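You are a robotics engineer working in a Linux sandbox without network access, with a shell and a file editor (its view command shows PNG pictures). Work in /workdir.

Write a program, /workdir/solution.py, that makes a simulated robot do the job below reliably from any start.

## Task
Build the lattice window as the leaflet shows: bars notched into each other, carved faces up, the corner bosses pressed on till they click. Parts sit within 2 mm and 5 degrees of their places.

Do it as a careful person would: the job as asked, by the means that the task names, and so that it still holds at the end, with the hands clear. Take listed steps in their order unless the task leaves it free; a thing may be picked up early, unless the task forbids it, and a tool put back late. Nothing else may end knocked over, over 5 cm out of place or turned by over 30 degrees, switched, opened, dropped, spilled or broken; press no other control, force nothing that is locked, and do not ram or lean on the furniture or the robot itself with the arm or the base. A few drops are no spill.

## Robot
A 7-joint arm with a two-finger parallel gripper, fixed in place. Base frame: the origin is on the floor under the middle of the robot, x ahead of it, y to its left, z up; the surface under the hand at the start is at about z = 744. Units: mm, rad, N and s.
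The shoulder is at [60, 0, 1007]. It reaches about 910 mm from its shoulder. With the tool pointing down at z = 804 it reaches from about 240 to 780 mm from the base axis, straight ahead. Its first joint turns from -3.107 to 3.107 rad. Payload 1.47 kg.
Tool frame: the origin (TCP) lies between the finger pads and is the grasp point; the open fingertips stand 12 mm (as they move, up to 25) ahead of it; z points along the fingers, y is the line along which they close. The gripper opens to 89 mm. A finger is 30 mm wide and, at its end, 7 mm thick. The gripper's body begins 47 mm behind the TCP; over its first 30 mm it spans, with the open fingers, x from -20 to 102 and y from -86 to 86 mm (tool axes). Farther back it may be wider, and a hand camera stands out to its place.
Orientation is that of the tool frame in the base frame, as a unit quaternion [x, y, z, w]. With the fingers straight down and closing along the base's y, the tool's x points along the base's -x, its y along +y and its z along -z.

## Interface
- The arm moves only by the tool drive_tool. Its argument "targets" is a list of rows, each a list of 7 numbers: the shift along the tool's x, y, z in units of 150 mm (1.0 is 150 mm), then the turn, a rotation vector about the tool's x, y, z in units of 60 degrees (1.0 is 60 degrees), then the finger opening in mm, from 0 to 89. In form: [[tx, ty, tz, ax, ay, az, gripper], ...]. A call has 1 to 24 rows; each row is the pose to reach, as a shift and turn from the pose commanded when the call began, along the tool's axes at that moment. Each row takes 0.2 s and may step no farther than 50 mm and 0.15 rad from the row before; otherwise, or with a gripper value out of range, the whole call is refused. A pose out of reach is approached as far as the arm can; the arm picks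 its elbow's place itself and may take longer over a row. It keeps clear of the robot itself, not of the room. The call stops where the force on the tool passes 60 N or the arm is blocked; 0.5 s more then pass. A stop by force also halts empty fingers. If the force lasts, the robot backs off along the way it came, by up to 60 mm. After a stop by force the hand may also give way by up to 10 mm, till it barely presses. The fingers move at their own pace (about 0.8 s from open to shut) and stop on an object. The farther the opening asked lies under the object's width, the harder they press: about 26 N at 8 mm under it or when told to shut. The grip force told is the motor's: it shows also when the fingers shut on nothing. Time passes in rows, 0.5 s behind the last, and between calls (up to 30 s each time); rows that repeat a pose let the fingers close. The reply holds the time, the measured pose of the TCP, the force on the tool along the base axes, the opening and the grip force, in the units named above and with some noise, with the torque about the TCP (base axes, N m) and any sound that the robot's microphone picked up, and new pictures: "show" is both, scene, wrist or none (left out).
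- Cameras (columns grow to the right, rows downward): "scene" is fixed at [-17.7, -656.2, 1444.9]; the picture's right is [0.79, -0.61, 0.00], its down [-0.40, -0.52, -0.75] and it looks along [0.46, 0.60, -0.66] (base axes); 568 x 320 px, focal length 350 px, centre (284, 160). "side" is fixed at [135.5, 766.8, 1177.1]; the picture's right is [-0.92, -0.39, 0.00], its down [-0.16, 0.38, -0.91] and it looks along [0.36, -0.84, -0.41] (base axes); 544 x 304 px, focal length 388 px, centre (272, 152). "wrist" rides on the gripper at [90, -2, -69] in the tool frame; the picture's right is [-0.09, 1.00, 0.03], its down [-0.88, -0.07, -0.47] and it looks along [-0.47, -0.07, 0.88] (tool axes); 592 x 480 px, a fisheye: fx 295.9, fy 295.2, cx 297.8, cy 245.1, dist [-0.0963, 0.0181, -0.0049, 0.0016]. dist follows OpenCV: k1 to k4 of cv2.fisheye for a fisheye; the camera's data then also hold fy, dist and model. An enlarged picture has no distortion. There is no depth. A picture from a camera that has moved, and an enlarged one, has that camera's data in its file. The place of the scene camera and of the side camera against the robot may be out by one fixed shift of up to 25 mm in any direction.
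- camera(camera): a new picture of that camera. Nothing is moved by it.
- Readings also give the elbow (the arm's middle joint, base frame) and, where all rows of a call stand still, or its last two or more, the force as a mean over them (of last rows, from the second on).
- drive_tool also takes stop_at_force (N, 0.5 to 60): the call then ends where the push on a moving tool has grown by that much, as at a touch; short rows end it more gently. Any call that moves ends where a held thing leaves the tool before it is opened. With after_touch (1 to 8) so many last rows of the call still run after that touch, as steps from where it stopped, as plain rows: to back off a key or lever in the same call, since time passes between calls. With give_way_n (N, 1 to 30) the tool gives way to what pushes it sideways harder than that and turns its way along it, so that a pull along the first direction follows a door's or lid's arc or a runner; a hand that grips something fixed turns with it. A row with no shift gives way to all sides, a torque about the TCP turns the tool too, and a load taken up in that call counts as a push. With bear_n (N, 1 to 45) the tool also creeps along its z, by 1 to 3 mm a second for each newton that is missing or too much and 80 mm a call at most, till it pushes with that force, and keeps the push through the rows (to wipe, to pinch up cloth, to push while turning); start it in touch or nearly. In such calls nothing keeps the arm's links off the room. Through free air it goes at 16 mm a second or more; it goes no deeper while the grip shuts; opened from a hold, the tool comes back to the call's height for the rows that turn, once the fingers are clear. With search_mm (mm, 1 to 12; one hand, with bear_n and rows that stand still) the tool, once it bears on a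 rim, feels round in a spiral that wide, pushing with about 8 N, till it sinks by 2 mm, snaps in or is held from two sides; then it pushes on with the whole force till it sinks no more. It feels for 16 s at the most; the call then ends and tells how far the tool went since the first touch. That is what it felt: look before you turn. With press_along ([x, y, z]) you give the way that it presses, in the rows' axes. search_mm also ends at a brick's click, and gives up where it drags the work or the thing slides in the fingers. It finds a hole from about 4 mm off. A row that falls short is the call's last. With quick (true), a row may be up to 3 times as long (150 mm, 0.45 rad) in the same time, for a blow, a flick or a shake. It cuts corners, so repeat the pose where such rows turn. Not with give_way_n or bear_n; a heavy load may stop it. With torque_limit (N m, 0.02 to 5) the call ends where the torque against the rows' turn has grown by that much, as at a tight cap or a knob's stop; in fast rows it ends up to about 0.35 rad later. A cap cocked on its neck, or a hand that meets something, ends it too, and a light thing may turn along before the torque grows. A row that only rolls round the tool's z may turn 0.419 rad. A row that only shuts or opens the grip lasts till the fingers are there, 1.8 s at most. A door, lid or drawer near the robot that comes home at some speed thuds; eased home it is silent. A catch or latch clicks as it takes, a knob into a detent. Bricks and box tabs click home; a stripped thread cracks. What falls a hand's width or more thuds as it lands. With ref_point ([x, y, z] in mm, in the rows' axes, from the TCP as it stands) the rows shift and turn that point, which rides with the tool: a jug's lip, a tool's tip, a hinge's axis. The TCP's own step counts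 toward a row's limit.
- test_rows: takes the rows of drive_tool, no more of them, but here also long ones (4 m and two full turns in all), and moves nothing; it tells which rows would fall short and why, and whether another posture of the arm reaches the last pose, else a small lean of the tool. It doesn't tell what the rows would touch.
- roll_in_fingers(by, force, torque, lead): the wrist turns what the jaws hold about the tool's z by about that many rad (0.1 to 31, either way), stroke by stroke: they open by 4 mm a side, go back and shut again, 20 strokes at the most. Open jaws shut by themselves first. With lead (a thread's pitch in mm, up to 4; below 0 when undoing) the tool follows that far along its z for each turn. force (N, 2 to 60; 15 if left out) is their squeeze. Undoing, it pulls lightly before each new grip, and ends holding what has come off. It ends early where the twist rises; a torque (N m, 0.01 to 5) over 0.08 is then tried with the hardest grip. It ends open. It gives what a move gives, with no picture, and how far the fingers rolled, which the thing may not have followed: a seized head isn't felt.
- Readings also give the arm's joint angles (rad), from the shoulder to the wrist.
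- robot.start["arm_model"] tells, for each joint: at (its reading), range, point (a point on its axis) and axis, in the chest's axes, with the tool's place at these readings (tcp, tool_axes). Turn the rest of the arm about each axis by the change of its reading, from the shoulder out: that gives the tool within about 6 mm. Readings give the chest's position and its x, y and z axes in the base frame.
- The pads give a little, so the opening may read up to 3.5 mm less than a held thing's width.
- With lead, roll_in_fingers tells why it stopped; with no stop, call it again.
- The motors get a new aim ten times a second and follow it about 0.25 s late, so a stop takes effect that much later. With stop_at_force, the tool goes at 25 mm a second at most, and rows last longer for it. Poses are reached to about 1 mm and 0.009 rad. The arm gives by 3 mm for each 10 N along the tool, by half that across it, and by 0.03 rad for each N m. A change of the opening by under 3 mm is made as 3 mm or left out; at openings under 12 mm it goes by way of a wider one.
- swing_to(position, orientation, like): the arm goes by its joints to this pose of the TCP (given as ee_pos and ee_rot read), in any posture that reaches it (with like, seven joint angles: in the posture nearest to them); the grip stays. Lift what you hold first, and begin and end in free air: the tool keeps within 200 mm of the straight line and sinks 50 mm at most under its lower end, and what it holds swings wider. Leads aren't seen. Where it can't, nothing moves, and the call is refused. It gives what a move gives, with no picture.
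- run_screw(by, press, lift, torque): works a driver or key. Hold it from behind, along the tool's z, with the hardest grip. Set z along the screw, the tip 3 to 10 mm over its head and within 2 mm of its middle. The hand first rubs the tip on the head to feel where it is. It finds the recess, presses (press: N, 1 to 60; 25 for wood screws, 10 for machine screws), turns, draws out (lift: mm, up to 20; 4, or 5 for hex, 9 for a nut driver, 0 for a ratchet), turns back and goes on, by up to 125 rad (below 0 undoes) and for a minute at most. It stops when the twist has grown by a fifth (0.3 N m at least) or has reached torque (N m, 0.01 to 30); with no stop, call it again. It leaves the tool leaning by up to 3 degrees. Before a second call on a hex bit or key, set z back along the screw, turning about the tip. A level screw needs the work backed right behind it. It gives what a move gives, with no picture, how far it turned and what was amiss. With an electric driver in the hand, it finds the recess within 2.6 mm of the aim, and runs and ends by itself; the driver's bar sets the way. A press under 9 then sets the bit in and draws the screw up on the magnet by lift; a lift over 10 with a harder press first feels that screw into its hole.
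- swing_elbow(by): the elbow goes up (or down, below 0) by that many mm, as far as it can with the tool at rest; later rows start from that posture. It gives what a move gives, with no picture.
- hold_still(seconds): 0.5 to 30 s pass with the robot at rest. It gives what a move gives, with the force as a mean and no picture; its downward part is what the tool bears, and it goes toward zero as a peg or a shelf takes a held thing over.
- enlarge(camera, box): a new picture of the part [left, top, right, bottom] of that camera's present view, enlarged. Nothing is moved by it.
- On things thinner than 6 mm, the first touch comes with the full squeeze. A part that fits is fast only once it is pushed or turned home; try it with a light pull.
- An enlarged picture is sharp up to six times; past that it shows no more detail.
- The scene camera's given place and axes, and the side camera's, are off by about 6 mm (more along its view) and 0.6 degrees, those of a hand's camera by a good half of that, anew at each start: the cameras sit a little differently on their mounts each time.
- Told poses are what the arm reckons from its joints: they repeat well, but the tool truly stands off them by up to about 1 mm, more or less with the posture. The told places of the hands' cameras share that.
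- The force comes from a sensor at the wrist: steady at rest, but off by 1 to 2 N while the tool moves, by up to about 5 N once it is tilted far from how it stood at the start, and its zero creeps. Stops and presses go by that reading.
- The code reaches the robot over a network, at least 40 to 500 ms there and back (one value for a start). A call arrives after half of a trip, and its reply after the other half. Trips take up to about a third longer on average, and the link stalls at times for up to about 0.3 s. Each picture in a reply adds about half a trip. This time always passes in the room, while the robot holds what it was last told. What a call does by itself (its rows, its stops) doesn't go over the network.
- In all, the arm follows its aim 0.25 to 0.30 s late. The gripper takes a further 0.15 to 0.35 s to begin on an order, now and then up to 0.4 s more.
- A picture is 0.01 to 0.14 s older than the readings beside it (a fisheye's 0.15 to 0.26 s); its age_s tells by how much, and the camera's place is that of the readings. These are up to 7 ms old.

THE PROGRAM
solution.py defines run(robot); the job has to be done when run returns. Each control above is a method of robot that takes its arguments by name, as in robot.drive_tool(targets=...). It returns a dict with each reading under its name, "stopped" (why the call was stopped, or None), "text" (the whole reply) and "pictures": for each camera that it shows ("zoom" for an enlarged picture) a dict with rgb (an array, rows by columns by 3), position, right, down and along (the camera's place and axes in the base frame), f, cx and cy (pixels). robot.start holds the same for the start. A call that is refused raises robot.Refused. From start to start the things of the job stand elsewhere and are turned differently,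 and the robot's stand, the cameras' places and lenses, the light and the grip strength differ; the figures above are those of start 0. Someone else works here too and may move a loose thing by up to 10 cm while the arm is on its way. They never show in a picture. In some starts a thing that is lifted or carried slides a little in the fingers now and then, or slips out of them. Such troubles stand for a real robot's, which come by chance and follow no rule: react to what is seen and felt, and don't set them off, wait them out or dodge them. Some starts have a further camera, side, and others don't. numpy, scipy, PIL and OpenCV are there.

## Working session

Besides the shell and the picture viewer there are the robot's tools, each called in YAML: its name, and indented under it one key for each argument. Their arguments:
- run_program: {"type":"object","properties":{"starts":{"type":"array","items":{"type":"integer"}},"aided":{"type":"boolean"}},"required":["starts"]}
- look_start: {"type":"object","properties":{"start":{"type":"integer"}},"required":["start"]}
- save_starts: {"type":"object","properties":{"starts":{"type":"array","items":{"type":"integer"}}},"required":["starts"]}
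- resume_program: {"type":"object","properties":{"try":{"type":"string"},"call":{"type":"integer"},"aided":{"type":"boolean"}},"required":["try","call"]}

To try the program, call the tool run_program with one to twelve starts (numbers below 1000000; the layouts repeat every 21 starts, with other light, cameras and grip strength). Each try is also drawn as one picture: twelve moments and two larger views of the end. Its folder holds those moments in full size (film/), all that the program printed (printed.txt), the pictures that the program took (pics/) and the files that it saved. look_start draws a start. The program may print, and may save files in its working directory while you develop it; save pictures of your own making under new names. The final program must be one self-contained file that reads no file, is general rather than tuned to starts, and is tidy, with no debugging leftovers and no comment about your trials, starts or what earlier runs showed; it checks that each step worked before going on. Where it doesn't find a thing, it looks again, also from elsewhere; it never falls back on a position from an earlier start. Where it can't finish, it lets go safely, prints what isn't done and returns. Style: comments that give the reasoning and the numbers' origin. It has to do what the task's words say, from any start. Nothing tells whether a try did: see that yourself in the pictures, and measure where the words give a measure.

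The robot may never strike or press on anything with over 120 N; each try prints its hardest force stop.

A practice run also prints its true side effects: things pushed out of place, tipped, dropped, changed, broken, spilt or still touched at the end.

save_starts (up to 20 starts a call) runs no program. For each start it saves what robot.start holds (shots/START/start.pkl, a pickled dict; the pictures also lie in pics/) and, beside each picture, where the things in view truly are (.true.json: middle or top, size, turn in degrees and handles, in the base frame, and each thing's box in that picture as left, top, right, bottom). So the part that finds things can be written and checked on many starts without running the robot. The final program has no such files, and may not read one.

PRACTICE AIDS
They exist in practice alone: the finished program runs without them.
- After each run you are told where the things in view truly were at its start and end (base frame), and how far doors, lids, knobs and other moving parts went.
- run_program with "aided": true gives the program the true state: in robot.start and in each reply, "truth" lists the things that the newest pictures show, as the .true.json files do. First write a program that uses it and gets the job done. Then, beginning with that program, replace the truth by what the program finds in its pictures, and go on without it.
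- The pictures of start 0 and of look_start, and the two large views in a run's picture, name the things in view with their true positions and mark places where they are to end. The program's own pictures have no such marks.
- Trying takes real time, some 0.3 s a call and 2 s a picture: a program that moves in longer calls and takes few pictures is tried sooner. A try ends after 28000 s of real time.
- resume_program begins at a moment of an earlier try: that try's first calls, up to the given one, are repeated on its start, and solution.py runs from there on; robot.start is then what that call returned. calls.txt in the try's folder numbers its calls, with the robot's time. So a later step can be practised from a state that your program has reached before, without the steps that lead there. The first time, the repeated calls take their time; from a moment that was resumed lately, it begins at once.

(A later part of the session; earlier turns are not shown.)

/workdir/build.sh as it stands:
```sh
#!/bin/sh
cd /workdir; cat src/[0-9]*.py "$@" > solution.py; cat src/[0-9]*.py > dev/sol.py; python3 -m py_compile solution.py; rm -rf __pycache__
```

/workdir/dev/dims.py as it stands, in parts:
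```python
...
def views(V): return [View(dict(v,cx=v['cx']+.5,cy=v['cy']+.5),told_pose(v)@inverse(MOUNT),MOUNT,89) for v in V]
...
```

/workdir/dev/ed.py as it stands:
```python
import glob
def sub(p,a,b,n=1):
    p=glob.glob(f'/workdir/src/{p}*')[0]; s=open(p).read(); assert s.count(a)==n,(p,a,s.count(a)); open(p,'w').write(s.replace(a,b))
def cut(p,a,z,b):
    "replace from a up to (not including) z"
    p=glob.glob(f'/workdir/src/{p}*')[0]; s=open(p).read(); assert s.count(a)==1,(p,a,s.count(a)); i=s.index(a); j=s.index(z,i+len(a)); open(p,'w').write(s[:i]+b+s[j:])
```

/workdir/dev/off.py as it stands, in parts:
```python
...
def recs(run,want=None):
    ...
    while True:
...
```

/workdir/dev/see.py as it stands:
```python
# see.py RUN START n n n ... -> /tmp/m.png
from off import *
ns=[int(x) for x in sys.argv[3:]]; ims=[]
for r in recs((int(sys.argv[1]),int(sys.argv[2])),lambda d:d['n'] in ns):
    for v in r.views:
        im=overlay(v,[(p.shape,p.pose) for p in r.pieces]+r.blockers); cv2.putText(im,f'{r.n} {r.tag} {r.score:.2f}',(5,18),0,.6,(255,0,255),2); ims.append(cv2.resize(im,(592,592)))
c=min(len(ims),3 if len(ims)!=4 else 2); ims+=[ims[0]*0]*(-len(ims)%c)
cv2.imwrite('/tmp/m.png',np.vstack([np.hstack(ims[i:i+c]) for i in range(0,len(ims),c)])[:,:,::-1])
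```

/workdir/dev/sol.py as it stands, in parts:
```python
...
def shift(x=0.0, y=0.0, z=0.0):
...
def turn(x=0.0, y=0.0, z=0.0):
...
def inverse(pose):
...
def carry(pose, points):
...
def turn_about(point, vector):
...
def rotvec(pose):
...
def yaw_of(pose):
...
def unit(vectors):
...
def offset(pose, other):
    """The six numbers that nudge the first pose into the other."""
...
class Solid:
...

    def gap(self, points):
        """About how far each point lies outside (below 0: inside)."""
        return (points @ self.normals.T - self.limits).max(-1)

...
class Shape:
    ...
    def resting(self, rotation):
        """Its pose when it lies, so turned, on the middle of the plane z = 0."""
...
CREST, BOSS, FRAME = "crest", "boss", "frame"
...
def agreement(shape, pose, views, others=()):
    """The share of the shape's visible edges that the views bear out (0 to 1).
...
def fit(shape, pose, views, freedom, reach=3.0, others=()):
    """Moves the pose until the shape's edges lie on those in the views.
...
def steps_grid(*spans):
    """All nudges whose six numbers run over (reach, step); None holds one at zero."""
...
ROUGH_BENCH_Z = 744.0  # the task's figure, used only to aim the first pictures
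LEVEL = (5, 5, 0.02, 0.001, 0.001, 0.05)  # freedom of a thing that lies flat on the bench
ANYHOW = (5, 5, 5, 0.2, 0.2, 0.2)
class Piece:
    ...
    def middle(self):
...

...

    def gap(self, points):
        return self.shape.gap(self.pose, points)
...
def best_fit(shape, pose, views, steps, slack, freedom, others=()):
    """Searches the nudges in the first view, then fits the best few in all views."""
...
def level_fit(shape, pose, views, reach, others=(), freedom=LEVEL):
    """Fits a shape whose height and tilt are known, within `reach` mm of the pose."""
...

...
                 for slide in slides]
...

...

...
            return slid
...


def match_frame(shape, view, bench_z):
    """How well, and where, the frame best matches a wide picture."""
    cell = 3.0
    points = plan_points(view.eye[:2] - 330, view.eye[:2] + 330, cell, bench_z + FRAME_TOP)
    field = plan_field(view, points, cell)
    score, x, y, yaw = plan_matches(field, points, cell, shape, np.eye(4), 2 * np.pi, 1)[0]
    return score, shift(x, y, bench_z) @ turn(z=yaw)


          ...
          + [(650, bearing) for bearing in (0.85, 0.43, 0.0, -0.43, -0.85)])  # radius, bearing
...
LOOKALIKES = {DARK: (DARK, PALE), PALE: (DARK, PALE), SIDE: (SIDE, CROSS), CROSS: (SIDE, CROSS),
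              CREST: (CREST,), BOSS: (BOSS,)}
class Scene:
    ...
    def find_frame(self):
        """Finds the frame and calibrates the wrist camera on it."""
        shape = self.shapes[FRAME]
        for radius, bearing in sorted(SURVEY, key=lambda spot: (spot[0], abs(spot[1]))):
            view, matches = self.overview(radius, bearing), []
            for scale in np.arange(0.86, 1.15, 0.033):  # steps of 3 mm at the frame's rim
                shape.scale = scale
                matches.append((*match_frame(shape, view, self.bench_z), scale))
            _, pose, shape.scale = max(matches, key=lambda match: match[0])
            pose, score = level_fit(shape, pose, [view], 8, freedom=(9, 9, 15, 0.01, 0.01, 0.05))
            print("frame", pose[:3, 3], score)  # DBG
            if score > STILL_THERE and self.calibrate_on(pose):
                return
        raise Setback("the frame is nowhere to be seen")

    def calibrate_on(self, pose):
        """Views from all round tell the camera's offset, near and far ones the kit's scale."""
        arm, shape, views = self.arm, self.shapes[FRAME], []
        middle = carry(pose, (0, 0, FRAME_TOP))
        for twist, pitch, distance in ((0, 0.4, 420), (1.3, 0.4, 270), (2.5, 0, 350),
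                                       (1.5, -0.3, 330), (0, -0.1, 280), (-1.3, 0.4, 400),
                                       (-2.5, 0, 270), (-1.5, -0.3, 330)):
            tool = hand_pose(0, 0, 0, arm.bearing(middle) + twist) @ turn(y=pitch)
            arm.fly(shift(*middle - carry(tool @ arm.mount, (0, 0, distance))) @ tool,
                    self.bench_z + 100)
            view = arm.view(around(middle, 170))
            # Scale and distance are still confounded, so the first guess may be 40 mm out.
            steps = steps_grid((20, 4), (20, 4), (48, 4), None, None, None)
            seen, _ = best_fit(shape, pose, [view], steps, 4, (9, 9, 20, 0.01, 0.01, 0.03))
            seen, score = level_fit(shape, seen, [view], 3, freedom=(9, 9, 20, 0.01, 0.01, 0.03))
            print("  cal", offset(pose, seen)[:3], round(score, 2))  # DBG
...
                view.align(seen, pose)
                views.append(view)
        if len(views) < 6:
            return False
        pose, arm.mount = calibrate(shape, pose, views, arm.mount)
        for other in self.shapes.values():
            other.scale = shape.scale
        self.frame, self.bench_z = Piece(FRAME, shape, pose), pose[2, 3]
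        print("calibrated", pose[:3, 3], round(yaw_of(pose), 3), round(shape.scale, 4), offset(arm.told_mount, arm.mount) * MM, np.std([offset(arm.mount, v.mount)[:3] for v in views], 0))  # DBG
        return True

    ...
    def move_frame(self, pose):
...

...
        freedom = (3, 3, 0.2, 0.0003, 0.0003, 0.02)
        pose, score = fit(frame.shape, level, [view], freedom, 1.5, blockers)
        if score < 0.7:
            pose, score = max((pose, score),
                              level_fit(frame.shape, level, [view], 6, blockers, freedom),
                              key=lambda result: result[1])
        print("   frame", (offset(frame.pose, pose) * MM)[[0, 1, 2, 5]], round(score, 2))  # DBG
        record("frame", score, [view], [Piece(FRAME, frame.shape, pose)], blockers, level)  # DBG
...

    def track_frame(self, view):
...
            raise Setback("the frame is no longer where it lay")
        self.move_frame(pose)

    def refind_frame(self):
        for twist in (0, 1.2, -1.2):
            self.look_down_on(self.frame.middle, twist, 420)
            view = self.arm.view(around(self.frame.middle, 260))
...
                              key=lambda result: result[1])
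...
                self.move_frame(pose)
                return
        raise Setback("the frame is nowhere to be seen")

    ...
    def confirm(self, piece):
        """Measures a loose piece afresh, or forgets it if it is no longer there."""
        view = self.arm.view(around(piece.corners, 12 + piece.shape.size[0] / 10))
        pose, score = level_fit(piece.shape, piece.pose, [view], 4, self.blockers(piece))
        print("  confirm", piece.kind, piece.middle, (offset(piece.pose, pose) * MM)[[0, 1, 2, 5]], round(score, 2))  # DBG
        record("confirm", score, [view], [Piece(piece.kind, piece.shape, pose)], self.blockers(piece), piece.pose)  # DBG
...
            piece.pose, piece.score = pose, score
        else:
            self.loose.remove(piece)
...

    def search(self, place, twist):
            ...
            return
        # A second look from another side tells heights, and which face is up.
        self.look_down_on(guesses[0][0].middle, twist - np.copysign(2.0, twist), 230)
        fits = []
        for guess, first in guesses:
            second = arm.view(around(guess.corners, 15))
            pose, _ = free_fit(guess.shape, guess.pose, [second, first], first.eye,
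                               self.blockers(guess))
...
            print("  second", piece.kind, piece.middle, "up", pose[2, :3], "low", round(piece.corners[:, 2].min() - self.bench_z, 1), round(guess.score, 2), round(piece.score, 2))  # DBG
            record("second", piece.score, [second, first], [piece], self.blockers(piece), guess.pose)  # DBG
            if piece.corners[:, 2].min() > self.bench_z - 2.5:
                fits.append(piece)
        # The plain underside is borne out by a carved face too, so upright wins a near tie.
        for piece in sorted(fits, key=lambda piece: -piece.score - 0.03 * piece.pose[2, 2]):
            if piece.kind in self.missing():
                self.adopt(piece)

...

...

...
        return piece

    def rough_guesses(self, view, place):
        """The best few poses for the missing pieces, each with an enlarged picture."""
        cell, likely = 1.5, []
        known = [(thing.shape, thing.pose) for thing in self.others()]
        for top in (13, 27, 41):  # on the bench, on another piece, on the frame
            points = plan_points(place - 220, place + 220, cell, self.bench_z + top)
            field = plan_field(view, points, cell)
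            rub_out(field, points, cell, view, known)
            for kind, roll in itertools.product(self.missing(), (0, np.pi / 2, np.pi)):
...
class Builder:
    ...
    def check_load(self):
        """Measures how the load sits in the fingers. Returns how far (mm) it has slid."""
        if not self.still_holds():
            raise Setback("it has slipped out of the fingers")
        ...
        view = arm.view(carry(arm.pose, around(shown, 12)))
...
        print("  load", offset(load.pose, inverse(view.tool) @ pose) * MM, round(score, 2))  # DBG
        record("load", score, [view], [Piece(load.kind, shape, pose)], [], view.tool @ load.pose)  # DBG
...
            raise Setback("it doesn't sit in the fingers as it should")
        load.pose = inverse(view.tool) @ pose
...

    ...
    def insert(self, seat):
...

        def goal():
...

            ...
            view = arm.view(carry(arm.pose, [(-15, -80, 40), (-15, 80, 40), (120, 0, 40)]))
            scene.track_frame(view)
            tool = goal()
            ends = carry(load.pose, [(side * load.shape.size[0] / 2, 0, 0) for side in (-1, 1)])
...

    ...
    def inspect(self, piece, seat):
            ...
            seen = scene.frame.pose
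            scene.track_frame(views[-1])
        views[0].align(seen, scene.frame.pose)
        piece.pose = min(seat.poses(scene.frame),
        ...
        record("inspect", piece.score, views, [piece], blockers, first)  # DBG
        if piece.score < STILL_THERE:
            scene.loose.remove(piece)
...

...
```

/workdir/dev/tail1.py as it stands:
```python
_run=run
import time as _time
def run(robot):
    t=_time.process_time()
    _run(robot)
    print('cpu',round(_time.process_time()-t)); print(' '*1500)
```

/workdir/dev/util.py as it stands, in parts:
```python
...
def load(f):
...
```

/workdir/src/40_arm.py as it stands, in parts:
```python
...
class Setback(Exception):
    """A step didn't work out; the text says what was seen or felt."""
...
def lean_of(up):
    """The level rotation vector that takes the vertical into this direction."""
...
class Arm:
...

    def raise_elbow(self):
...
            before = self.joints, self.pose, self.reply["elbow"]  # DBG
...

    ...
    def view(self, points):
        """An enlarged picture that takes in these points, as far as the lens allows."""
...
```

```bash
cd /workdir/dev && python3 - <<'E'
from ed import *
sub('50','LEVEL = (5, 5, 0.7, 0.003, 0.003, 0.05)','LEVEL = (5, 5, 0.02, 0.001, 0.001, 0.05)')
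sub('60','''SURE = 0.55  # a shape is there if the picture bears out this share of its edges
''','''# The share of a shape's edges that a picture must bear out. Bare bench gives up to 0.25.
SURE, STILL_THERE = 0.55, 0.45  # for a new find, and for a thing where it is expected
''')
sub('60','''        if score > 0.45:
            self.move_frame(pose)
        return score > 0.45
''','''        return pose, score

    def track_frame(self, view):
        """Follows the frame, which lies loose and shifts a little."""
        pose, score = self.fit_frame(self.frame.pose, view)
        if score < STILL_THERE:
            raise Setback("the frame is no longer where it lay")
        self.move_frame(pose)
''')
cut('60','''    def track_frame(self, view):
        """Follows the frame, which lies loose and shifts a little. Returns''','''        freedom = (3, 3''','''    def fit_frame(self, guess, view):
        frame = self.frame
        blockers = [(piece.shape, guess @ inverse(frame.pose) @ piece.pose) for piece in self.built]
        blockers += [(self.load.shape, self.arm.pose @ self.load.pose)] if self.load else []
        level = shift(*guess[:2, 3], self.bench_z) @ turn(z=yaw_of(guess))
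''')
cut('60','''            last = self.frame.pose
''','''        raise Setback("the frame is nowhere to be seen")

    # -- the loose''','''            guesses = self.frame.pose, match_frame(self.frame.shape, view, self.bench_z)[1]
            pose, score = max((self.fit_frame(guess, view) for guess in guesses),
                              key=lambda result: result[1])
            if score > STILL_THERE:
                self.move_frame(pose)
                return
''')
sub('60','score > 0.45','score > STILL_THERE',2)
sub('60','''        if score > SURE:
            piece.pose''','''        if score > STILL_THERE:
            piece.pose''')
sub('60','return score > SURE','return score > STILL_THERE')
cut('60','''            piece = Piece(guess.kind, guess.shape, pose)
            piece.score''','''            print("  second"''','''            piece = self.settle(Piece(guess.kind, guess.shape, pose), [second, first])
''')
sub('60','''    def rough_guesses(''','''    def settle(self, piece, views):
        """Scores a freely fitted piece, and lays it flat on the bench if that fits as well."""
        shape, blockers = piece.shape, self.blockers(piece)

        def score(pose):
            return np.mean([agreement(shape, pose, [view], blockers) for view in views])

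        piece.score = score(piece.pose)
        flat = shift(*piece.middle[:2], self.bench_z) @ shape.resting(piece.levelled())
        if np.abs(carry(flat, shape.corners) - piece.corners).max() < 6:
            flat, _ = level_fit(shape, flat, views, 2, blockers)
            if score(flat) > piece.score - 0.1:
                piece.pose, piece.score = flat, max(score(flat), piece.score)
        return piece

    def rough_guesses(''')
sub('50','''    def gap(self, points):''','''    def levelled(self):
        """Its rotation, tipped onto the nearest face (or, for the round boss, its rim)."""
        up = self.pose[2, :3]
        face = up * (np.abs(up) == np.abs(up).max())
        if self.kind == BOSS and abs(up[2]) < 0.71:
            face = up * (1, 1, 0)
        return turn(*-lean_of(self.pose[:3, :3] @ unit(face))) @ turn(*rotvec(self.pose))

    def gap(self, points):''')
cut('70','''        # Between the pads it can only''','''        print("  load"''','''        pose, score = held_fit(shape, load.pose, view)
''')
sub('70','''        if score < 0.45:
            raise Setback("it doesn't sit in the f''','''        if score < 0.4:  # the dark pads hide some of its outline
            raise Setback("it doesn't sit in the f''')
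sub('70','''            if not scene.track_frame(view):
                raise Setback("the frame is no longer where it lay")
''','''            scene.track_frame(view)
''')
sub('70','''            if not scene.track_frame(views[-1]):
                raise Setback("the frame is no longer where it lay")
''','''            scene.track_frame(views[-1])
''')
sub('70','piece.score < 0.45','piece.score < STILL_THERE')
sub('50','''def match_frame(''','''def held_fit(shape, held, view):
    """Fits a shape between the pads, where it can only slide in their plane and swing."""
    def searched(slides, freedom):
        steps = [offset(held, shift(*slide[:3]) @ turn_about((0, 0, 18), slide[3:]) @ held)
                 for slide in slides]
        return best_fit(shape, view.tool @ held, [view], np.array(steps), 1.2, freedom)

    def own(*freedom):
        return (np.reshape(freedom, (2, 3)) @ (np.abs(held[:3, :3]) > 0.3)).ravel()

    if not shape.is_long:
        # One camera can't tell a small piece's distance or swing: any slide shows along x.
        return searched(steps_grid((12, 0.6), None, None, None, None, None),
                        own(1.5, 0.1, 0.005, 0.001, 0.001, 0.003))
    result = fit(shape, view.tool @ held, [view], own(2, 0.05, 2, 0.001, 0.05, 0.001), 1.5)
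    if result[1] < 0.8:
        slid = searched(steps_grid((12, 1.2), None, (8, 1), None, (0.3, 0.015), None),
                        own(2, 0.3, 2, 0.02, 0.05, 0.02))
        if slid[1] > result[1] + 0.1:
            return slid
    return result


def match_frame(''')
sub('40','''    def raise_elbow(self):
        if abs(self.joints[2]) > 0.5:''','''    def raise_elbow(self):
        """Keeps the elbow, which sags to the side over many moves, well over the bench."""
        if abs(self.joints[2]) > 0.6:''')
E
cd .. && ./build.sh dev/tail_dbg.py dev/tail1.py && cd dev && cat > t8.py <<'E'
from off import *
for s in (13,8):
  R=list(recs((14,s),lambda d:d['tag'] in('confirm','load') and d['pieces'][0][0] in('boss','crest')))
  o=[]
  for r in [b for a,b in zip(R,R[1:]) if b.tag=='load' and a.tag=='confirm']:
    v=r.views[0]; held=inverse(v.tool)@r.first; q,sc=held_fit(r.piece.shape,held,v); o.append(f"{r.n}{r.piece.kind[0]} {(inverse(v.tool)@q-held)[:3,3].round(1)} {sc:.2f}")
  print(' | '.join(o))
E
python3 t8.py
```

```text
69c [-0.6  0.1 -0. ] 0.73 | 71c [ 0.5  0.1 -0. ] 0.65 | 108b [-0.1  0.1  0. ] 1.00 | 123b [ 2.6 -0.   0. ] 0.55 | 129b [-3.6  0.3 -0. ] 0.58 | 136b [-1.6  0.2  0. ] 0.94 | 143b [ 2.4 -0.8  0. ] 0.52 | 149b [-1.2  0.1 -0. ] 0.97 | 156b [-0.5  0.2 -0.5] 0.85 | 158b [-0.8  0.1  0. ] 0.92 | 164b [-1.   0.1  0. ] 0.93 | 171b [-1.1  0.1  0. ] 1.00 | 173b [-0.8  0.1  0. ] 0.94 | 179b [-1.   0.2 -0. ] 0.85
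58c [-1.   0.1 -0.1] 0.69 | 60c [-0.  0. -0.] 0.75 | 72c [ 0.2 -0.  -0. ] 0.86 | 109b [0.1 0.1 0. ] 0.91 | 115b [-0.9  0.1  0. ] 0.85 | 121b [-0.6  0.1 -0. ] 0.91 | 128b [ 0.3 -0.4 -0. ] 0.48 | 135b [-0.2  0.1  0. ] 0.75 | 142b [-0.   0.1  0. ] 0.73 | 149b [0.5 0.1 0. ] 0.82 | 156b [-0.6  0.1  0. ] 0.82 | 163b [-0.4  0.1  0. ] 0.74 | 170b [-1.   0.2 -0. ] 0.90 | 177b [-0.2  0.1 -0. ] 0.88 | 183b [-0.3  0.1  0. ] 0.95 | 189b [-0.4  0.1  0. ] 0.85 | 195b [-0.   0.1 -0. ] 0.88 | 201b [-0.4  0.1 -0. ] 0.92 | 207b [-0.2  0.1  0. ] 0.81 | 213b [-0.5  0.1  0. ] 0.91 | 219b [-0.4  0.1  0. ] 0.84 | 225b [-0.5  0.1  0. ] 0.86
```

run_program:
  starts: [1,2,3,9]

```text
start 1: the program ran to its end; ended at 1107 s after 761 calls; force stops 0; side effects: none; picture: runs/015_start1/film.png
truly, at the start (base frame, mm): dark lattice bar middle [448.0, 237.0, 751.0], turned -97.0 degrees; pale lattice bar middle [483.0, 196.0, 751.0], turned -108.0 degrees; dark lattice bar middle [554.0, 226.0, 751.0], turned -103.0 degrees; pale lattice bar middle [585.0, 200.0, 751.0], turned -105.0 degrees; dark lattice bar middle [633.0, 195.0, 751.0], turned -100.0 degrees; pale lattice bar middle [333.0, -353.0, 751.0], turned 79.0 degrees; dark lattice bar middle [807.0, 155.0, 751.0], turned -107.0 degrees; pale lattice bar middle [486.0, -377.0, 751.0], turned -92.0 degrees; side moulding middle [303.0, -312.0, 749.0], turned -100.0 degrees; cross moulding middle [675.0, 191.0, 749.0], turned 83.0 degrees; side moulding middle [696.0, 1.0, 749.0], turned -107.0 degrees; cross moulding middle [396.0, -403.0, 749.0], turned -101.0 degrees; peacock crest middle [584.0, -496.0, 750.0], turned 1.0 degrees; corner boss middle [703.0, -421.0, 750.0], turned 153.0 degrees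; corner boss middle [440.0, -286.0, 750.0], turned 132.0 degrees; corner boss middle [592.0, -324.0, 750.0], turned -123.0 degrees
truly, at the end (base frame, mm): dark lattice bar middle [457.0, -67.0, 758.0], turned -99.0 degrees; pale lattice bar middle [511.0, -28.0, 758.0], turned 171.0 degrees; dark lattice bar middle [488.0, -72.0, 758.0], turned -99.0 degrees; pale lattice bar middle [506.0, -59.0, 758.0], turned 170.0 degrees; dark lattice bar middle [549.0, -82.0, 758.0], turned -100.0 degrees; pale lattice bar middle [501.0, -90.0, 758.0], turned 171.0 degrees; dark lattice bar middle [519.0, -77.0, 758.0], turned 80.0 degrees; pale lattice bar middle [495.0, -121.0, 758.0], turned -9.0 degrees; side moulding middle [490.0, -160.0, 772.0], turned -10.0 degrees; cross moulding middle [588.0, -90.0, 772.0], turned -99.0 degrees; side moulding middle [518.0, 10.0, 772.0], turned 170.0 degrees; cross moulding middle [419.0, -61.0, 772.0], turned 81.0 degrees; peacock crest middle [631.0, -96.0, 773.0], turned -100.0 degrees; corner boss middle [433.0, 24.0, 786.0], turned 83.0 degrees; corner boss middle [405.0, -145.0, 786.0], turned -117.0 degrees; corner boss middle [602.0, -4.0, 786.0], turned -162.0 degrees
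.6  -0.58 -0.12  0.09 -0.22 -0.01] 1.0
   #131
  put [ 580.  -400.   743.2] [ 0.05 -0.23  0.38 -1.05 -1.78 -0.11] [-0.56  0.87 -0.4   1.5   1.23  1.08  1.02]
PICK boss [ 580.   -400.    750.51] att 0 seat along 0 pitch 0.00 roll 0.00 spare 12 bite 5.9 cost 0.47 twist 0.1 t 1037.6
  confirm boss [ 580.   -400.    750.51] [-0.17  0.23 -0.    0.09] 0.94
   #132
  grip 21.2 21.2 [0.3 0.  0. ] [-0.21 -0.31 -0.38  1.92 -0.5   0.41]
  load [ 0.32  0.05 -0.    0.01 -0.   -0.  ] 0.89
   #133
   frame [-0.15 -0.63 -0.21 -2.87] 0.97
   #134
   home 0 0.08
   left 2.1 [ 0.4 -0.2  0.7]
   left 2.3 [0.8 0.3 1.6]
   left 2.3 [ 0.1 -0.3  1.7]
   left 2.3 [-0.6 -0.4  1.7]
  load [ 0.   -0.01 -0.   -0.01 -0.02  0.  ] 0.92
   #135
   frame [ 0.14 -0.69  0.15  3.38] 0.94
   #136
   frame [-0.15  0.09  0.    0.44] 0.9
   #137
  inspect [0.39 2.42] [-0.14  0.35  2.42] 0.87
   #138
   touch 1.91
   heard snap [-4.5 -0.8 27.2]
   pressed 0.51 [-4.7 -0.7 26.8] [-0.1  0. ]
The lattice window is built.
cpu 174

start 2: the program ran to its end; ended at 1832 s after 1092 calls; force stops 0; side effects: none; picture: runs/015_start2/film.png
truly, at the start (base frame, mm): dark lattice bar middle [332.0, 272.0, 739.0], turned -89.0 degrees; pale lattice bar middle [290.0, 153.0, 739.0], turned -87.0 degrees; dark lattice bar middle [744.0, 339.0, 739.0], turned 71.0 degrees; pale lattice bar middle [421.0, 321.0, 739.0], turned -98.0 degrees; dark lattice bar middle [465.0, 270.0, 739.0], turned -95.0 degrees; pale lattice bar middle [575.0, 343.0, 739.0], turned -86.0 degrees; dark lattice bar middle [630.0, 289.0, 739.0], turned 88.0 degrees; pale lattice bar middle [373.0, 251.0, 739.0], turned -82.0 degrees; side moulding middle [420.0, -280.0, 737.0], turned 91.0 degrees; cross moulding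 middle [500.0, -266.0, 737.0], turned 98.0 degrees; side moulding middle [587.0, -285.0, 737.0], turned 87.0 degrees; cross moulding middle [359.0, -302.0, 737.0], turned 99.0 degrees; peacock crest middle [656.0, -374.0, 738.0], turned -66.0 degrees; corner boss middle [648.0, 149.0, 739.0], turned -71.0 degrees; corner boss middle [657.0, -89.0, 739.0], turned -54.0 degrees; corner boss middle [629.0, -306.0, 739.0], turned -33.0 degrees
truly, at the end (base frame, mm): dark lattice bar middle [409.0, -36.0, 748.0], turned 103.0 degrees; pale lattice bar middle [447.0, 26.0, 748.0], turned -167.0 degrees; dark lattice bar middle [442.0, -28.0, 748.0], turned -77.0 degrees; pale lattice bar middle [463.0, -41.0, 748.0], turned -166.0 degrees; dark lattice bar middle [475.0, -20.0, 748.0], turned 104.0 degrees; pale lattice bar middle [470.0, -74.0, 748.0], turned -167.0 degrees; dark lattice bar middle [509.0, -12.0, 748.0], turned -77.0 degrees; pale lattice bar middle [455.0, -7.0, 748.0], turned -167.0 degrees; side moulding middle [481.0, -116.0, 763.0], turned -167.0 degrees; cross moulding middle [368.0, -46.0, 763.0], turned 104.0 degrees; side moulding middle [437.0, 68.0, 763.0], turned -167.0 degrees; cross moulding middle [551.0, -2.0, 763.0], turned 104.0 degrees; peacock crest middle [597.0, 9.0, 764.0], turned -76.0 degrees; corner boss middle [345.0, 46.0, 778.0], turned -28.0 degrees; corner boss middle [573.0, -94.0, 778.0], turned -160.0 degrees; corner boss middle [389.0, -138.0, 778.0], turned 101.0 degrees
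#217
   frame [ 0.72 -0.17 -0.15  4.2 ] 0.9
   #218
   frame [ 0.25 -0.11 -0.01  0.3 ] 0.91
   #219
  inspect [0.37 2.75] [0.18 0.33 2.75] 0.96
   #220
   touch 2.02
   heard snap [-2.5 -2.7 13.2]
   pressed 0.92 [-2.8 -1.  13.3] [ 0.2 -0.1]
PICK boss [ 628.11 -306.22  738.25] att 0 seat along 0 pitch 0.00 roll 0.00 spare 12 bite 6.5 cost 0.49 twist -0.0 t 1776.2
  confirm boss [ 628.11 -306.22  738.25] [ 0.14  0.33  0.   -0.02] 1.0
   #221
  grip 23.7 23.4 [ 0.2 -1.3  0.2] [ 0.55 -0.77 -0.56  0.5   1.91  2.23]
  load [-0.7   0.25 -0.    0.08  0.06 -0.05] 0.95
   #222
   frame [-1.26  0.54  0.39  0.99] 0.87
   #223
   home 1 0.32
   heard snap [-1.2 -1.4 -2.6]
   left 0.4 [-1.2 -1.4 -2.6]
  load [ 0.06 -0.04  0.    0.09  0.07 -0.05] 0.96
   #224
   frame [-0.17 -0.15 -0.25 -2.04] 0.9
   #225
   frame [-0.16  0.15 -0.05 -0.36] 0.9
   #226
  inspect [0.12 1.5 ] [-0.09  0.08  1.5 ] 0.89
   #227
   touch 0.73
   pressed 0.63 [-4.6  2.2 13.8] [0.2 0. ]
The lattice window is built.
cpu 219

start 3: the program ran to its end; ended at 1186 s after 890 calls; force stops 0; side effects: none; picture: runs/015_start3/film.png
truly, at the start (base frame, mm): dark lattice bar middle [697.0, 154.0, 742.0], turned 79.0 degrees; pale lattice bar middle [400.0, 260.0, 742.0], turned 93.0 degrees; dark lattice bar middle [360.0, -44.0, 742.0], turned 96.0 degrees; pale lattice bar middle [524.0, 234.0, 742.0], turned -89.0 degrees; dark lattice bar middle [631.0, 220.0, 742.0], turned -94.0 degrees; pale lattice bar middle [742.0, 153.0, 742.0], turned 73.0 degrees; dark lattice bar middle [553.0, 192.0, 742.0], turned -89.0 degrees; pale lattice bar middle [485.0, 310.0, 742.0], turned 78.0 degrees; side moulding middle [391.0, -407.0, 740.0], turned 72.0 degrees; cross moulding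 middle [458.0, -362.0, 740.0], turned -100.0 degrees; side moulding middle [505.0, -371.0, 740.0], turned -94.0 degrees; cross moulding middle [687.0, -424.0, 740.0], turned -159.0 degrees; peacock crest middle [704.0, -351.0, 741.0], turned -9.0 degrees; corner boss middle [728.0, 6.0, 742.0], turned 167.0 degrees; corner boss middle [623.0, -402.0, 742.0], turned -95.0 degrees; corner boss middle [683.0, -257.0, 742.0], turned 130.0 degrees
truly, at the end (base frame, mm): dark lattice bar middle [533.0, -45.0, 750.0], turned -85.0 degrees; pale lattice bar middle [519.0, -62.0, 750.0], turned 5.0 degrees; dark lattice bar middle [473.0, -51.0, 750.0], turned 95.0 degrees; pale lattice bar middle [514.0, -2.0, 750.0], turned -175.0 degrees; dark lattice bar middle [503.0, -48.0, 750.0], turned 95.0 degrees; pale lattice bar middle [516.0, -32.0, 750.0], turned 5.0 degrees; dark lattice bar middle [563.0, -43.0, 750.0], turned 95.0 degrees; pale lattice bar middle [521.0, -92.0, 750.0], turned 5.0 degrees; side moulding middle [511.0, 36.0, 763.0], turned -175.0 degrees; cross moulding middle [436.0, -54.0, 763.0], turned -85.0 degrees; side moulding middle [525.0, -130.0, 763.0], turned 5.0 degrees; cross moulding middle [601.0, -40.0, 763.0], turned 95.0 degrees; peacock crest middle [642.0, -36.0, 764.0], turned -86.0 degrees; corner boss middle [593.0, 42.0, 776.0], turned -159.0 degrees; corner boss middle [429.0, 28.0, 776.0], turned -151.0 degrees; corner boss middle [607.0, -123.0, 776.0], turned -105.0 degrees
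.85
   #163
  inspect [0.38 2.61] [-0.33 -0.21  2.61] 0.84
   #164
   touch 1.71
   heard snap [-1.4  0.7 17.4]
   pressed 0.41 [-1.  -0.1 18. ] [0. 0.]
PICK boss [ 622.55 -401.94  741.94] att 0 seat along 0 pitch 0.00 roll 0.00 spare 12 bite 5.7 cost 0.46 twist 0.1 t 1121.8
  confirm boss [ 622.55 -401.94  741.94] [ 0.48 -0.25  0.   -0.04] 0.86
   #165
  grip 20.4 20.4 [-0.3  0.8 -0.5] [-0.01 -0.56 -0.16  1.95 -0.52 -3.59]
  load [-0.63  0.13  0.   -0.01  0.    0.01] 0.89
   #166
   frame [-0.26 -0.09 -0.05 -0.02] 0.86
   #167
   home 0 0.26
   left 1.9 [-0.7  1.  -0.1]
   left 1.9 [-0.7  0.8  0.7]
   left 1.9 [-0.8  0.9  0.8]
   left 1.7 [-3.1  1.1  9.6]
  load [ 0.08 -0.02  0.    0.03  0.06 -0.01] 0.93
   #168
   frame [ 0.09  0.1  -0.12 -0.49] 0.86
   #169
   frame [ 0.11 -0.08  0.07  0.43] 0.96
   #170
  inspect [0.3  2.32] [ 0.22 -0.21  2.32] 0.83
   #171
   touch 1.81
   heard snap [-4.4  0.4 14.2]
   pressed 0.51 [-3.8 -0.7 15. ] [0.  0.2]
The lattice window is built.
cpu 183

start 9: the program ran to its end; ended at 585 s after 330 calls; force stops 0; side effects: none; picture: runs/015_start9/film.png
truly, at the start (base frame, mm): dark lattice bar middle [560.0, -251.0, 742.0], turned -89.0 degrees; pale lattice bar middle [468.0, 327.0, 742.0], turned -94.0 degrees; dark lattice bar middle [700.0, 460.0, 742.0], turned 89.0 degrees; pale lattice bar middle [531.0, 266.0, 742.0], turned -91.0 degrees; dark lattice bar middle [808.0, 368.0, 742.0], turned -55.0 degrees; pale lattice bar middle [445.0, -256.0, 742.0], turned -88.0 degrees; dark lattice bar middle [655.0, 343.0, 742.0], turned -82.0 degrees; pale lattice bar middle [491.0, 265.0, 742.0], turned 86.0 degrees; side moulding middle [381.0, -303.0, 740.0], turned -84.0 degrees; cross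 moulding middle [597.0, 374.0, 740.0], turned -76.0 degrees; side moulding middle [507.0, -226.0, 740.0], turned -89.0 degrees; cross moulding middle [404.0, 283.0, 740.0], turned -82.0 degrees; peacock crest middle [634.0, -244.0, 741.0], turned 146.0 degrees; corner boss middle [600.0, -335.0, 741.0], turned 108.0 degrees; corner boss middle [822.0, -226.0, 741.0], turned 175.0 degrees; corner boss middle [690.0, -23.0, 741.0], turned -78.0 degrees
truly, at the end (base frame, mm): dark lattice bar middle [563.0, 18.0, 749.0], turned 88.0 degrees; pale lattice bar middle [468.0, 327.0, 742.0], turned -94.0 degrees; dark lattice bar middle [700.0, 460.0, 742.0], turned 89.0 degrees; pale lattice bar middle [531.0, 266.0, 742.0], turned -91.0 degrees; dark lattice bar middle [808.0, 368.0, 742.0], turned -55.0 degrees; pale lattice bar middle [445.0, -256.0, 742.0], turned -88.0 degrees; dark lattice bar middle [532.0, 19.0, 749.0], turned -92.0 degrees; pale lattice bar middle [491.0, 265.0, 742.0], turned 86.0 degrees; side moulding middle [381.0, -303.0, 740.0], turned -84.0 degrees; cross moulding middle [597.0, 374.0, 740.0], turned -76.0 degrees; side moulding middle [507.0, -226.0, 740.0], turned -89.0 degrees; cross moulding middle [404.0, 283.0, 740.0], turned -82.0 degrees; peacock crest middle [634.0, -244.0, 741.0], turned 146.0 degrees; corner boss middle [600.0, -335.0, 741.0], turned 108.0 degrees; corner boss middle [822.0, -226.0, 741.0], turned 175.0 degrees; corner boss middle [690.0, -23.0, 741.0], turned -78.0 degrees
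rame [-0.09 -0.33 -0.17  0.04] 0.84
   #70
   frame [-0.08 -0.33 -0.18  0.01] 0.83
   #71
  confirm dark bar [700.58 459.59 742.17] [-0.23  0.05  0.    0.7 ] 0.91
   #72
  confirm dark bar [807.96 367.54 742.27] [-0.21  0.11  0.02  0.09] 0.92
   #73
   #74
dark bar: the fingers can't get at it
   frame [-0.08  0.17  0.01 -0.04] 0.85
   #75
   frame [-0.07  0.17 -0.   -0.06] 0.85
   #76
  confirm dark bar [700.53 459.36 742.17] [-0.2  -0.11  0.   -0.02] 0.92
   #77
  confirm dark bar [808.   367.3  742.29] [-0.18 -0.04  0.01  0.34] 0.91
   #78
   #79
dark bar: the fingers can't get at it
   frame [ 0.13 -0.01  0.08 -0.11] 0.84
   #80
   frame [ 0.13 -0.    0.07 -0.13] 0.84
   #81
  confirm dark bar [700.63 459.16 742.17] [ 0.55  0.15  0.   -0.01] 0.88
   #82
  confirm dark bar [808.13 367.18 742.3 ] [ 0.5  -0.17  0.01 -0.13] 0.94
   #83
   #84
Stopped: a dark bar wouldn't go in
Not in place: 2 x dark bar, 4 x pale bar, 1 x crest, 2 x side moulding, 2 x cross moulding, 4 x boss
cpu 172
```

```bash
cd /workdir && python3 dev/dig.py 15
```

```text
== 015_start1
calibrated [503 -73.86 743] -1.741 0.9737 | touch -0.06 [-0.2 -0.1 0.2] | missing [] 17
dark bar [446 236 750] seat bite 13 cost 0.52 twist 0.9 t 291 :: dark bar: the fingers met something on the way down | confirm pale bar [592 231 750] [-32.77 -0.4 0. -0.15] 0.91 #19 | confirm dark bar [447 236 750] [35.97 -1.25 -0.01 -0.38] 0.12 #20 #21 | second dark bar [444 305 751] up [0. -0.01 1.] low -0.0 0.79 0.69 #22 | second dark bar [444 305 751] up [0. -0.01 1.] low -0.0 0.79 0.68 #23 | second dark bar [444 305 751] up [-0. 0.12 -0.99] low -0.0 0.73 0.59 #24 | second dark bar [444 305 751] up [-0. 0.13 -0.99] low 0.0 0.72 0.58 #25
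dark bar [806 154 750] bench pitch -0.20 roll -0.11 bite 9.5 cost 0.61 twist 1.1 t 342 :: put [580 400 743]0.34
pale bar [335 -337 750] seat bite 5.8 cost 0.36 twist -0.9 t 583 :: confirm pale bar [335 -337 750] [-15.86 -0.22 -0. -0.01] 0.99 #67
crest [584 -495 750] seat along -10 bite 5.0 cost 0.85 twist 0.8 t 617 :: load [0.24 0.22 -0. -0.14 -0.36 1.89] 0.71 #75
boss [665 -140 750] seat bite 5.9 cost 1.43 twist 2.3 t 815 :: left 2.2 [0.7 -0.1 1.8] | left 2.0 [-1.3 0.4 8.4]
boss [439 -286 750] seat bite 5.9 cost 0.47 twist 0.1 t 881 :: left 2.0 [-0.4 -0.1 2.2] | left 1.9 [-2.2 1.1 10.3]
boss [592 -323 750] seat bite 5.9 cost 0.49 twist -0.5 t 944 :: left 2.1 [-1.1 0.1 8.2] | left 2.1 [-1.7 0.2 8.4]
boss [703 -421 750] bench along -10 pitch 0.70 bite 4.1 cost 1.36 twist -2.0 t 1010 :: put [580 -400 743]0.38
boss [580 -400 750] seat bite 5.9 cost 0.47 twist 0.1 t 1037 :: left 2.3 [0.1 -0.3 1.7] | left 2.3 [-0.6 -0.4 1.7] | The lattice window is built. | cpu 174
== 015_start2
calibrated [456 4.7 730] -1.478 1.0735 | touch -0.27 [-0.4 -0.3 0.4] | straighten [0.43 -0.69 -1.03 1.97 -0.65 1.45 0.53] | straighten [-0.24 -0.54 0.96 2. 0.5 1.35 -0.4] | missing [] 17
dark bar [464 268 738] seat bite 13 cost 0.52 twist 0.9 t 233 :: load [-0.02 -0.01 0.04 0.05 0.66 0.11] 0.7 #4
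dark bar [331 271 738] seat bite 13 cost 0.51 twist 0.8 t 284 :: load [-0.14 -0.03 0.2 0.13 10.88 0.29] 0.67 #9
dark bar [629 287 738] seat bite 13 cost 0.53 twist 1.1 t 340 :: load [-0.05 -0.02 -0.05 0.08 7.61 0.19] 0.7 #16
dark bar [742 337 738] bench along -17 pitch -0.10 roll -0.11 bite 10 cost 0.78 twist 0.8 t 397 :: put [640 300 730]-1.19
pale bar [417 302 738] seat bite 6.4 cost 0.31 twist 0.7 t 569 :: confirm pale bar [417 302 738] [18.61 -0.13 0. 0.89] 1.0 #45 | load [-11.66 -0.08 1.18 8.75 -14.68 -2.45] 0.29 #46 | pale bar: it doesn't sit in the fingers as it should | load [-4.73 -0.07 -0.37 7.75 8.38 -0.99] 0.27 #47 | setting it down: it doesn't sit in the fingers as it should | frame [8.16 2.5 -0.14 -19.75] 0.14 #48 | frame [29.37 -1.37 0.02 144] 0.84 #49 #50 | second pale bar [334 178 738] up [-0. -0.01 1.] low 0.0 0.98 0.97 #51 | second pale bar [334 178 738] up [-0. -0.01 1.] low 0.0 0.98 0.97 #52 | second pale bar [334 178 738] up [-0. -0.01 1.] low 0.0 0.98 0.97 #53 | second pale bar [334 178 738] up [-0. 0.01 -1.] low -0.0 0.53 0.54 #55
pale bar [334 178 738] seat bite 6.4 cost 0.38 twist -0.6 t 649 :: pale bar: as it sits in the fingers, the hand has no room at the seat | put [440 160 730]-0.82
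pale bar [439 159 738] seat bite 6.4 cost 0.38 twist -0.0 t 704 :: pale bar: as it sits in the fingers, the hand has no room at the seat | put [440 160 730]-0.65
pale bar [439 159 738] seat bite 6.4 cost 0.36 twist 0.0 t 749 :: pale bar: as it sits in the fingers, the hand has no room at the seat | put [440 160 730]-0.6
pale bar [440 159 738] seat along 9 bite 6.4 cost 0.56 twist -0.0 t 799 :: pale bar: as it sits in the fingers, the hand has no room at the seat | put [440 160 730]-0.65
pale bar [440 159 738] seat bite 6.4 cost 0.36 twist -0.0 t 851 :: pale bar: as it sits in the fingers, the hand has no room at the seat | put [440 160 730]-0.98
pale bar [439 159 738] seat bite 6.4 cost 0.42 twist -0.0 t 902 :: pale bar: as it sits in the fingers, the hand has no room at the seat | put [440 160 730]-0.56
pale bar [574 341 738] seat bite 6.4 cost 0.57 twist 1.0 t 990 :: pale bar: as it sits in the fingers, the hand has no room at the seat | put [440 160 730]-0.55
pale bar [439 159 738] seat bite 6.4 cost 0.62 twist -0.0 t 1045 :: pale bar: as it sits in the fingers, the hand has no room at the seat | put [440 160 730]-0.61
pale bar [439 160 738] seat bite 6.4 cost 0.60 twist -0.0 t 1096 :: pale bar: as it sits in the fingers, the hand has no room at the seat | put [440 160 730]-0.8
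pale bar [439 159 738] seat bite 6.4 cost 0.62 twist -0.0 t 1147 :: pale bar: as it sits in the fingers, the hand has no room at the seat | put [440 160 730]-0.62
pale bar [439 159 738] seat along -17 bite 6.4 cost 0.74 twist -0.0 t 1198 :: pale bar: as it sits in the fingers, the hand has no room at the seat | put [440 160 730]-0.64
pale bar [439 160 738] seat bite 6.4 cost 0.70 twist -0.0 t 1249 :: pale bar: as it sits in the fingers, the hand has no room at the seat | put [440 160 730]-0.59
cross moulding [499 -266 736] seat bite 10 cost 0.50 twist -0.9 t 1473 :: left 0.7 [-0.9 -1.6 4.5]
boss [656 -89 738] seat bite 6.5 cost 0.60 twist -2.5 t 1571 :: touch 0.64
boss [674 -124 738] seat bite 6.5 cost 0.65 twist -0.8 t 1635 :: left 1.2 [0.8 -0.3 -0.9] | touch 0.48
boss [648 148 738] seat along 5 bite 6.5 cost 0.86 twist -2.3 t 1703 :: left 1.7 [0.4 -1.6 0.8] | left 1.7 [0.1 -1.2 1.9] | inspect [0.37 2.75] [0.18 0.33 2.75] 0.96 #220 | pressed 0.92 [-2.8 -1. 13.3] [0.2 -0.1]
boss [628 -306 738] seat bite 6.5 cost 0.49 twist -0.0 t 1776 :: touch 0.73 | The lattice window is built. | cpu 219
== 015_start3
calibrated [517 -47.71 734] -1.488 0.938 | touch 0.29 [0. 0.1 0.3] | straighten [1.33 0.34 -2.46 2. 0.24 1.27 -0.2] | straighten [0.11 0.43 0.95 1.46 -0.44 1.04 0.25] | missing [] 17
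dark bar [553 191 742] seat bite 12 cost 0.53 twist 1.2 t 266 :: dark bar: the fingers met something on the way down | confirm pale bar [746 167 742] [-15.72 -0. 0. 1.45] 0.82 #15
dark bar [553 191 742] seat along -15 bite 9.8 cost 0.59 twist 1.3 t 295 :: dark bar: the fingers met something on the way down | frame [0.13 -0.33 -0.19 -1569] 0.31 #20
dark bar [553 191 742] seat along -15 bite 9.8 cost 0.59 twist 1.3 t 322 :: dark bar: the fingers met something on the way down | frame [0.09 -0.42 -0.24 -1571] 0.32 #30
dark bar [553 191 742] seat along -30 bite 12 cost 0.67 twist 1.3 t 350 :: dark bar: the fingers met something on the way down | frame [-0.29 -0.29 -0.07 -1570] 0.32 #40 | confirm pale bar [523 233 742] [-16. 0.83 0. -18.98] 0.77 #43
pale bar [523 217 742] seat bite 5.6 cost 0.60 twist 1.1 t 504 :: confirm pale bar [523 217 742] [16.14 -0.23 0. 0.68] 0.96 #69
pale bar [741 151 742] seat along 30 bite 5.6 cost 0.91 twist 1.0 t 539 :: pale bar: as it sits in the fingers, the hand has no room at the seat | put [500 120 734]-0.31
crest [703 -350 741] bench pitch -0.10 bite 9.1 cost 0.12 twist 0.3 t 689 :: put [620 -320 734]0.02
cross moulding [686 -423 740] bench pitch -0.30 bite 7.3 cost 0.42 twist 1.0 t 863 :: put [560 -340 734]-0.17
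boss [728 5.22 741] seat along 10 bite 5.7 cost 2.25 twist -2.1 t 927 :: left 1.7 [-2.1 1.3 7.7] | left 1.7 [-1.8 0.8 7.7]
boss [395 -282 741] seat bite 5.7 cost 0.49 twist 0.2 t 991 :: left 1.8 [0.1 0.6 0.9] | left 1.6 [-2. 1.1 9.]
boss [682 -257 741] seat bite 5.7 cost 0.48 twist -0.1 t 1052 :: left 2.0 [-1.7 0.6 7.2] | left 2.0 [-1.8 0.9 7.4] | inspect [0.38 2.61] [-0.33 -0.21 2.61] 0.84 #164
boss [622 -401 741] seat bite 5.7 cost 0.46 twist 0.1 t 1121 :: left 1.9 [-0.8 0.9 0.8] | left 1.7 [-3.1 1.1 9.6] | The lattice window is built. | cpu 183
== 015_start9
frame [514 20.31 742] 0.41504631945650666 | calibrated [516 19.68 733] -1.606 0.9565 | touch 0.52 [0.4 -0.6 0.4] | straighten [0.44 -0.7 -1.03 1.96 -0.66 1.46 0.53] | straighten [-0.25 -0.54 0.96 1.98 0.49 1.36 -0.4] | missing [] 17
dark bar [655 342 742] seat bite 12 cost 0.53 twist 1.2 t 283 :: dark bar: the fingers can't get at it | dark bar: the fingers can't get at it | dark bar: the fingers can't get at it | dark bar: the fingers can't get at it | dark bar: the fingers can't get at it | dark bar: the fingers can't get at it | dark bar: the fingers can't get at it | dark bar: the fingers can't get at it | dark bar: the fingers can't get at it | dark bar: the fingers can't get at it | dark bar: the fingers can't get at it | dark bar: the fingers can't get at it | dark bar: the fingers can't get at it | dark bar: the fingers can't get at it | Stopped: a dark bar wouldn't go in | Not in place: 2 x dark bar, 4 x pale bar, 1 x crest, 2 x side moulding, 2 x cross moulding, 4 x boss | cpu 172
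```

```bash
cd /workdir/dev && python3 see.py 15 2 45 46 47 49 && cp /tmp/m.png /tmp/m1.png; grep -n -A7 "PICK dark bar \[553" ../runs/015_start3/printed.txt | sed -E 's/ +/ /g' | cut -c1-140 | grep -v "#" | head -40; grep -n -B3 -A3 " 27[0-9]\.. s" ../runs/015_start3/calls.txt | tr '\n' '|'; ls ../runs/015_start3/film; python3 see.py 15 3 11 17 18 19
```

```text
135:PICK dark bar [553.38 191.62 742.41] att 0 seat along 0 pitch 0.00 roll 0.00 spare 12 bite 12.7 cost 0.53 twist 1.2 t 266.4
136- confirm dark bar [553.38 191.62 742.41] [-0.18 0.01 -0. -0.09] 0.87
138-dark bar: the fingers met something on the way down
139- frame [-0.15 -0. -0.46 -0.1 ] 0.77
141- frame [-0.15 -0. -0.48 -0.13] 0.77
--
156:PICK dark bar [553.18 191.56 742.41] att 0 seat along -15 pitch 0.00 roll 0.00 spare 12 bite 9.8 cost 0.59 twist 1.3 t 295.6
157- confirm dark bar [553.18 191.56 742.41] [ 0.22 0.07 -0. -2.71] 0.82
159-dark bar: the fingers met something on the way down
160- frame [ 0.14 -0.04 0.05 0.16] 0.77
162- frame [ 0.13 -0.33 -0.19 -1569.75] 0.31
--
177:PICK dark bar [553.2 191.42 742.4 ] att 0 seat along -15 pitch 0.00 roll 0.00 spare 12 bite 9.8 cost 0.59 twist 1.3 t 322.8
178- confirm dark bar [553.2 191.42 742.4 ] [ 0.24 -0.27 0. -2.99] 0.85
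180-dark bar: the fingers met something on the way down
181- frame [ 0.12 -0.15 -0.09 -0.15] 0.77
183- frame [ 0.09 -0.42 -0.24 -1571.02] 0.32
--
198:PICK dark bar [553.26 191.36 742.4 ] att 0 seat along -30 pitch 0.00 roll 0.00 spare 12 bite 12.7 cost 0.67 twist 1.3 t 350.2
199- confirm dark bar [553.26 191.36 742.4 ] [ 0.13 -0.07 0. -3.3 ] 0.86
201-dark bar: the fingers met something on the way down
202- frame [-0.34 0.01 0.1 0.09] 0.77
204- frame [ -0.29 -0.29 -0.07 -1570.01] 0.32
194-194 266.5 s enlarge|195-195 267.3 s test_rows|196-196 267.4 s test_rows|197:197 273.1 s drive_tool|198:198 274.1 s drive_tool|199:199 275.1 s hold_still|200:200 275.2 s enlarge|201:201 277.2 s drive_tool|202:202 279.8 s drive_tool|203-203 281.4 s drive_tool|204-204 282.6 s drive_tool|205-205 286.9 s drive_tool|00_0s.png
01_55s.png
02_91s.png
03_142s.png
04_201s.png
05_280s.png
06_433s.png
07_598s.png
08_780s.png
09_911s.png
10_1064s.png
11_1186s.png
```

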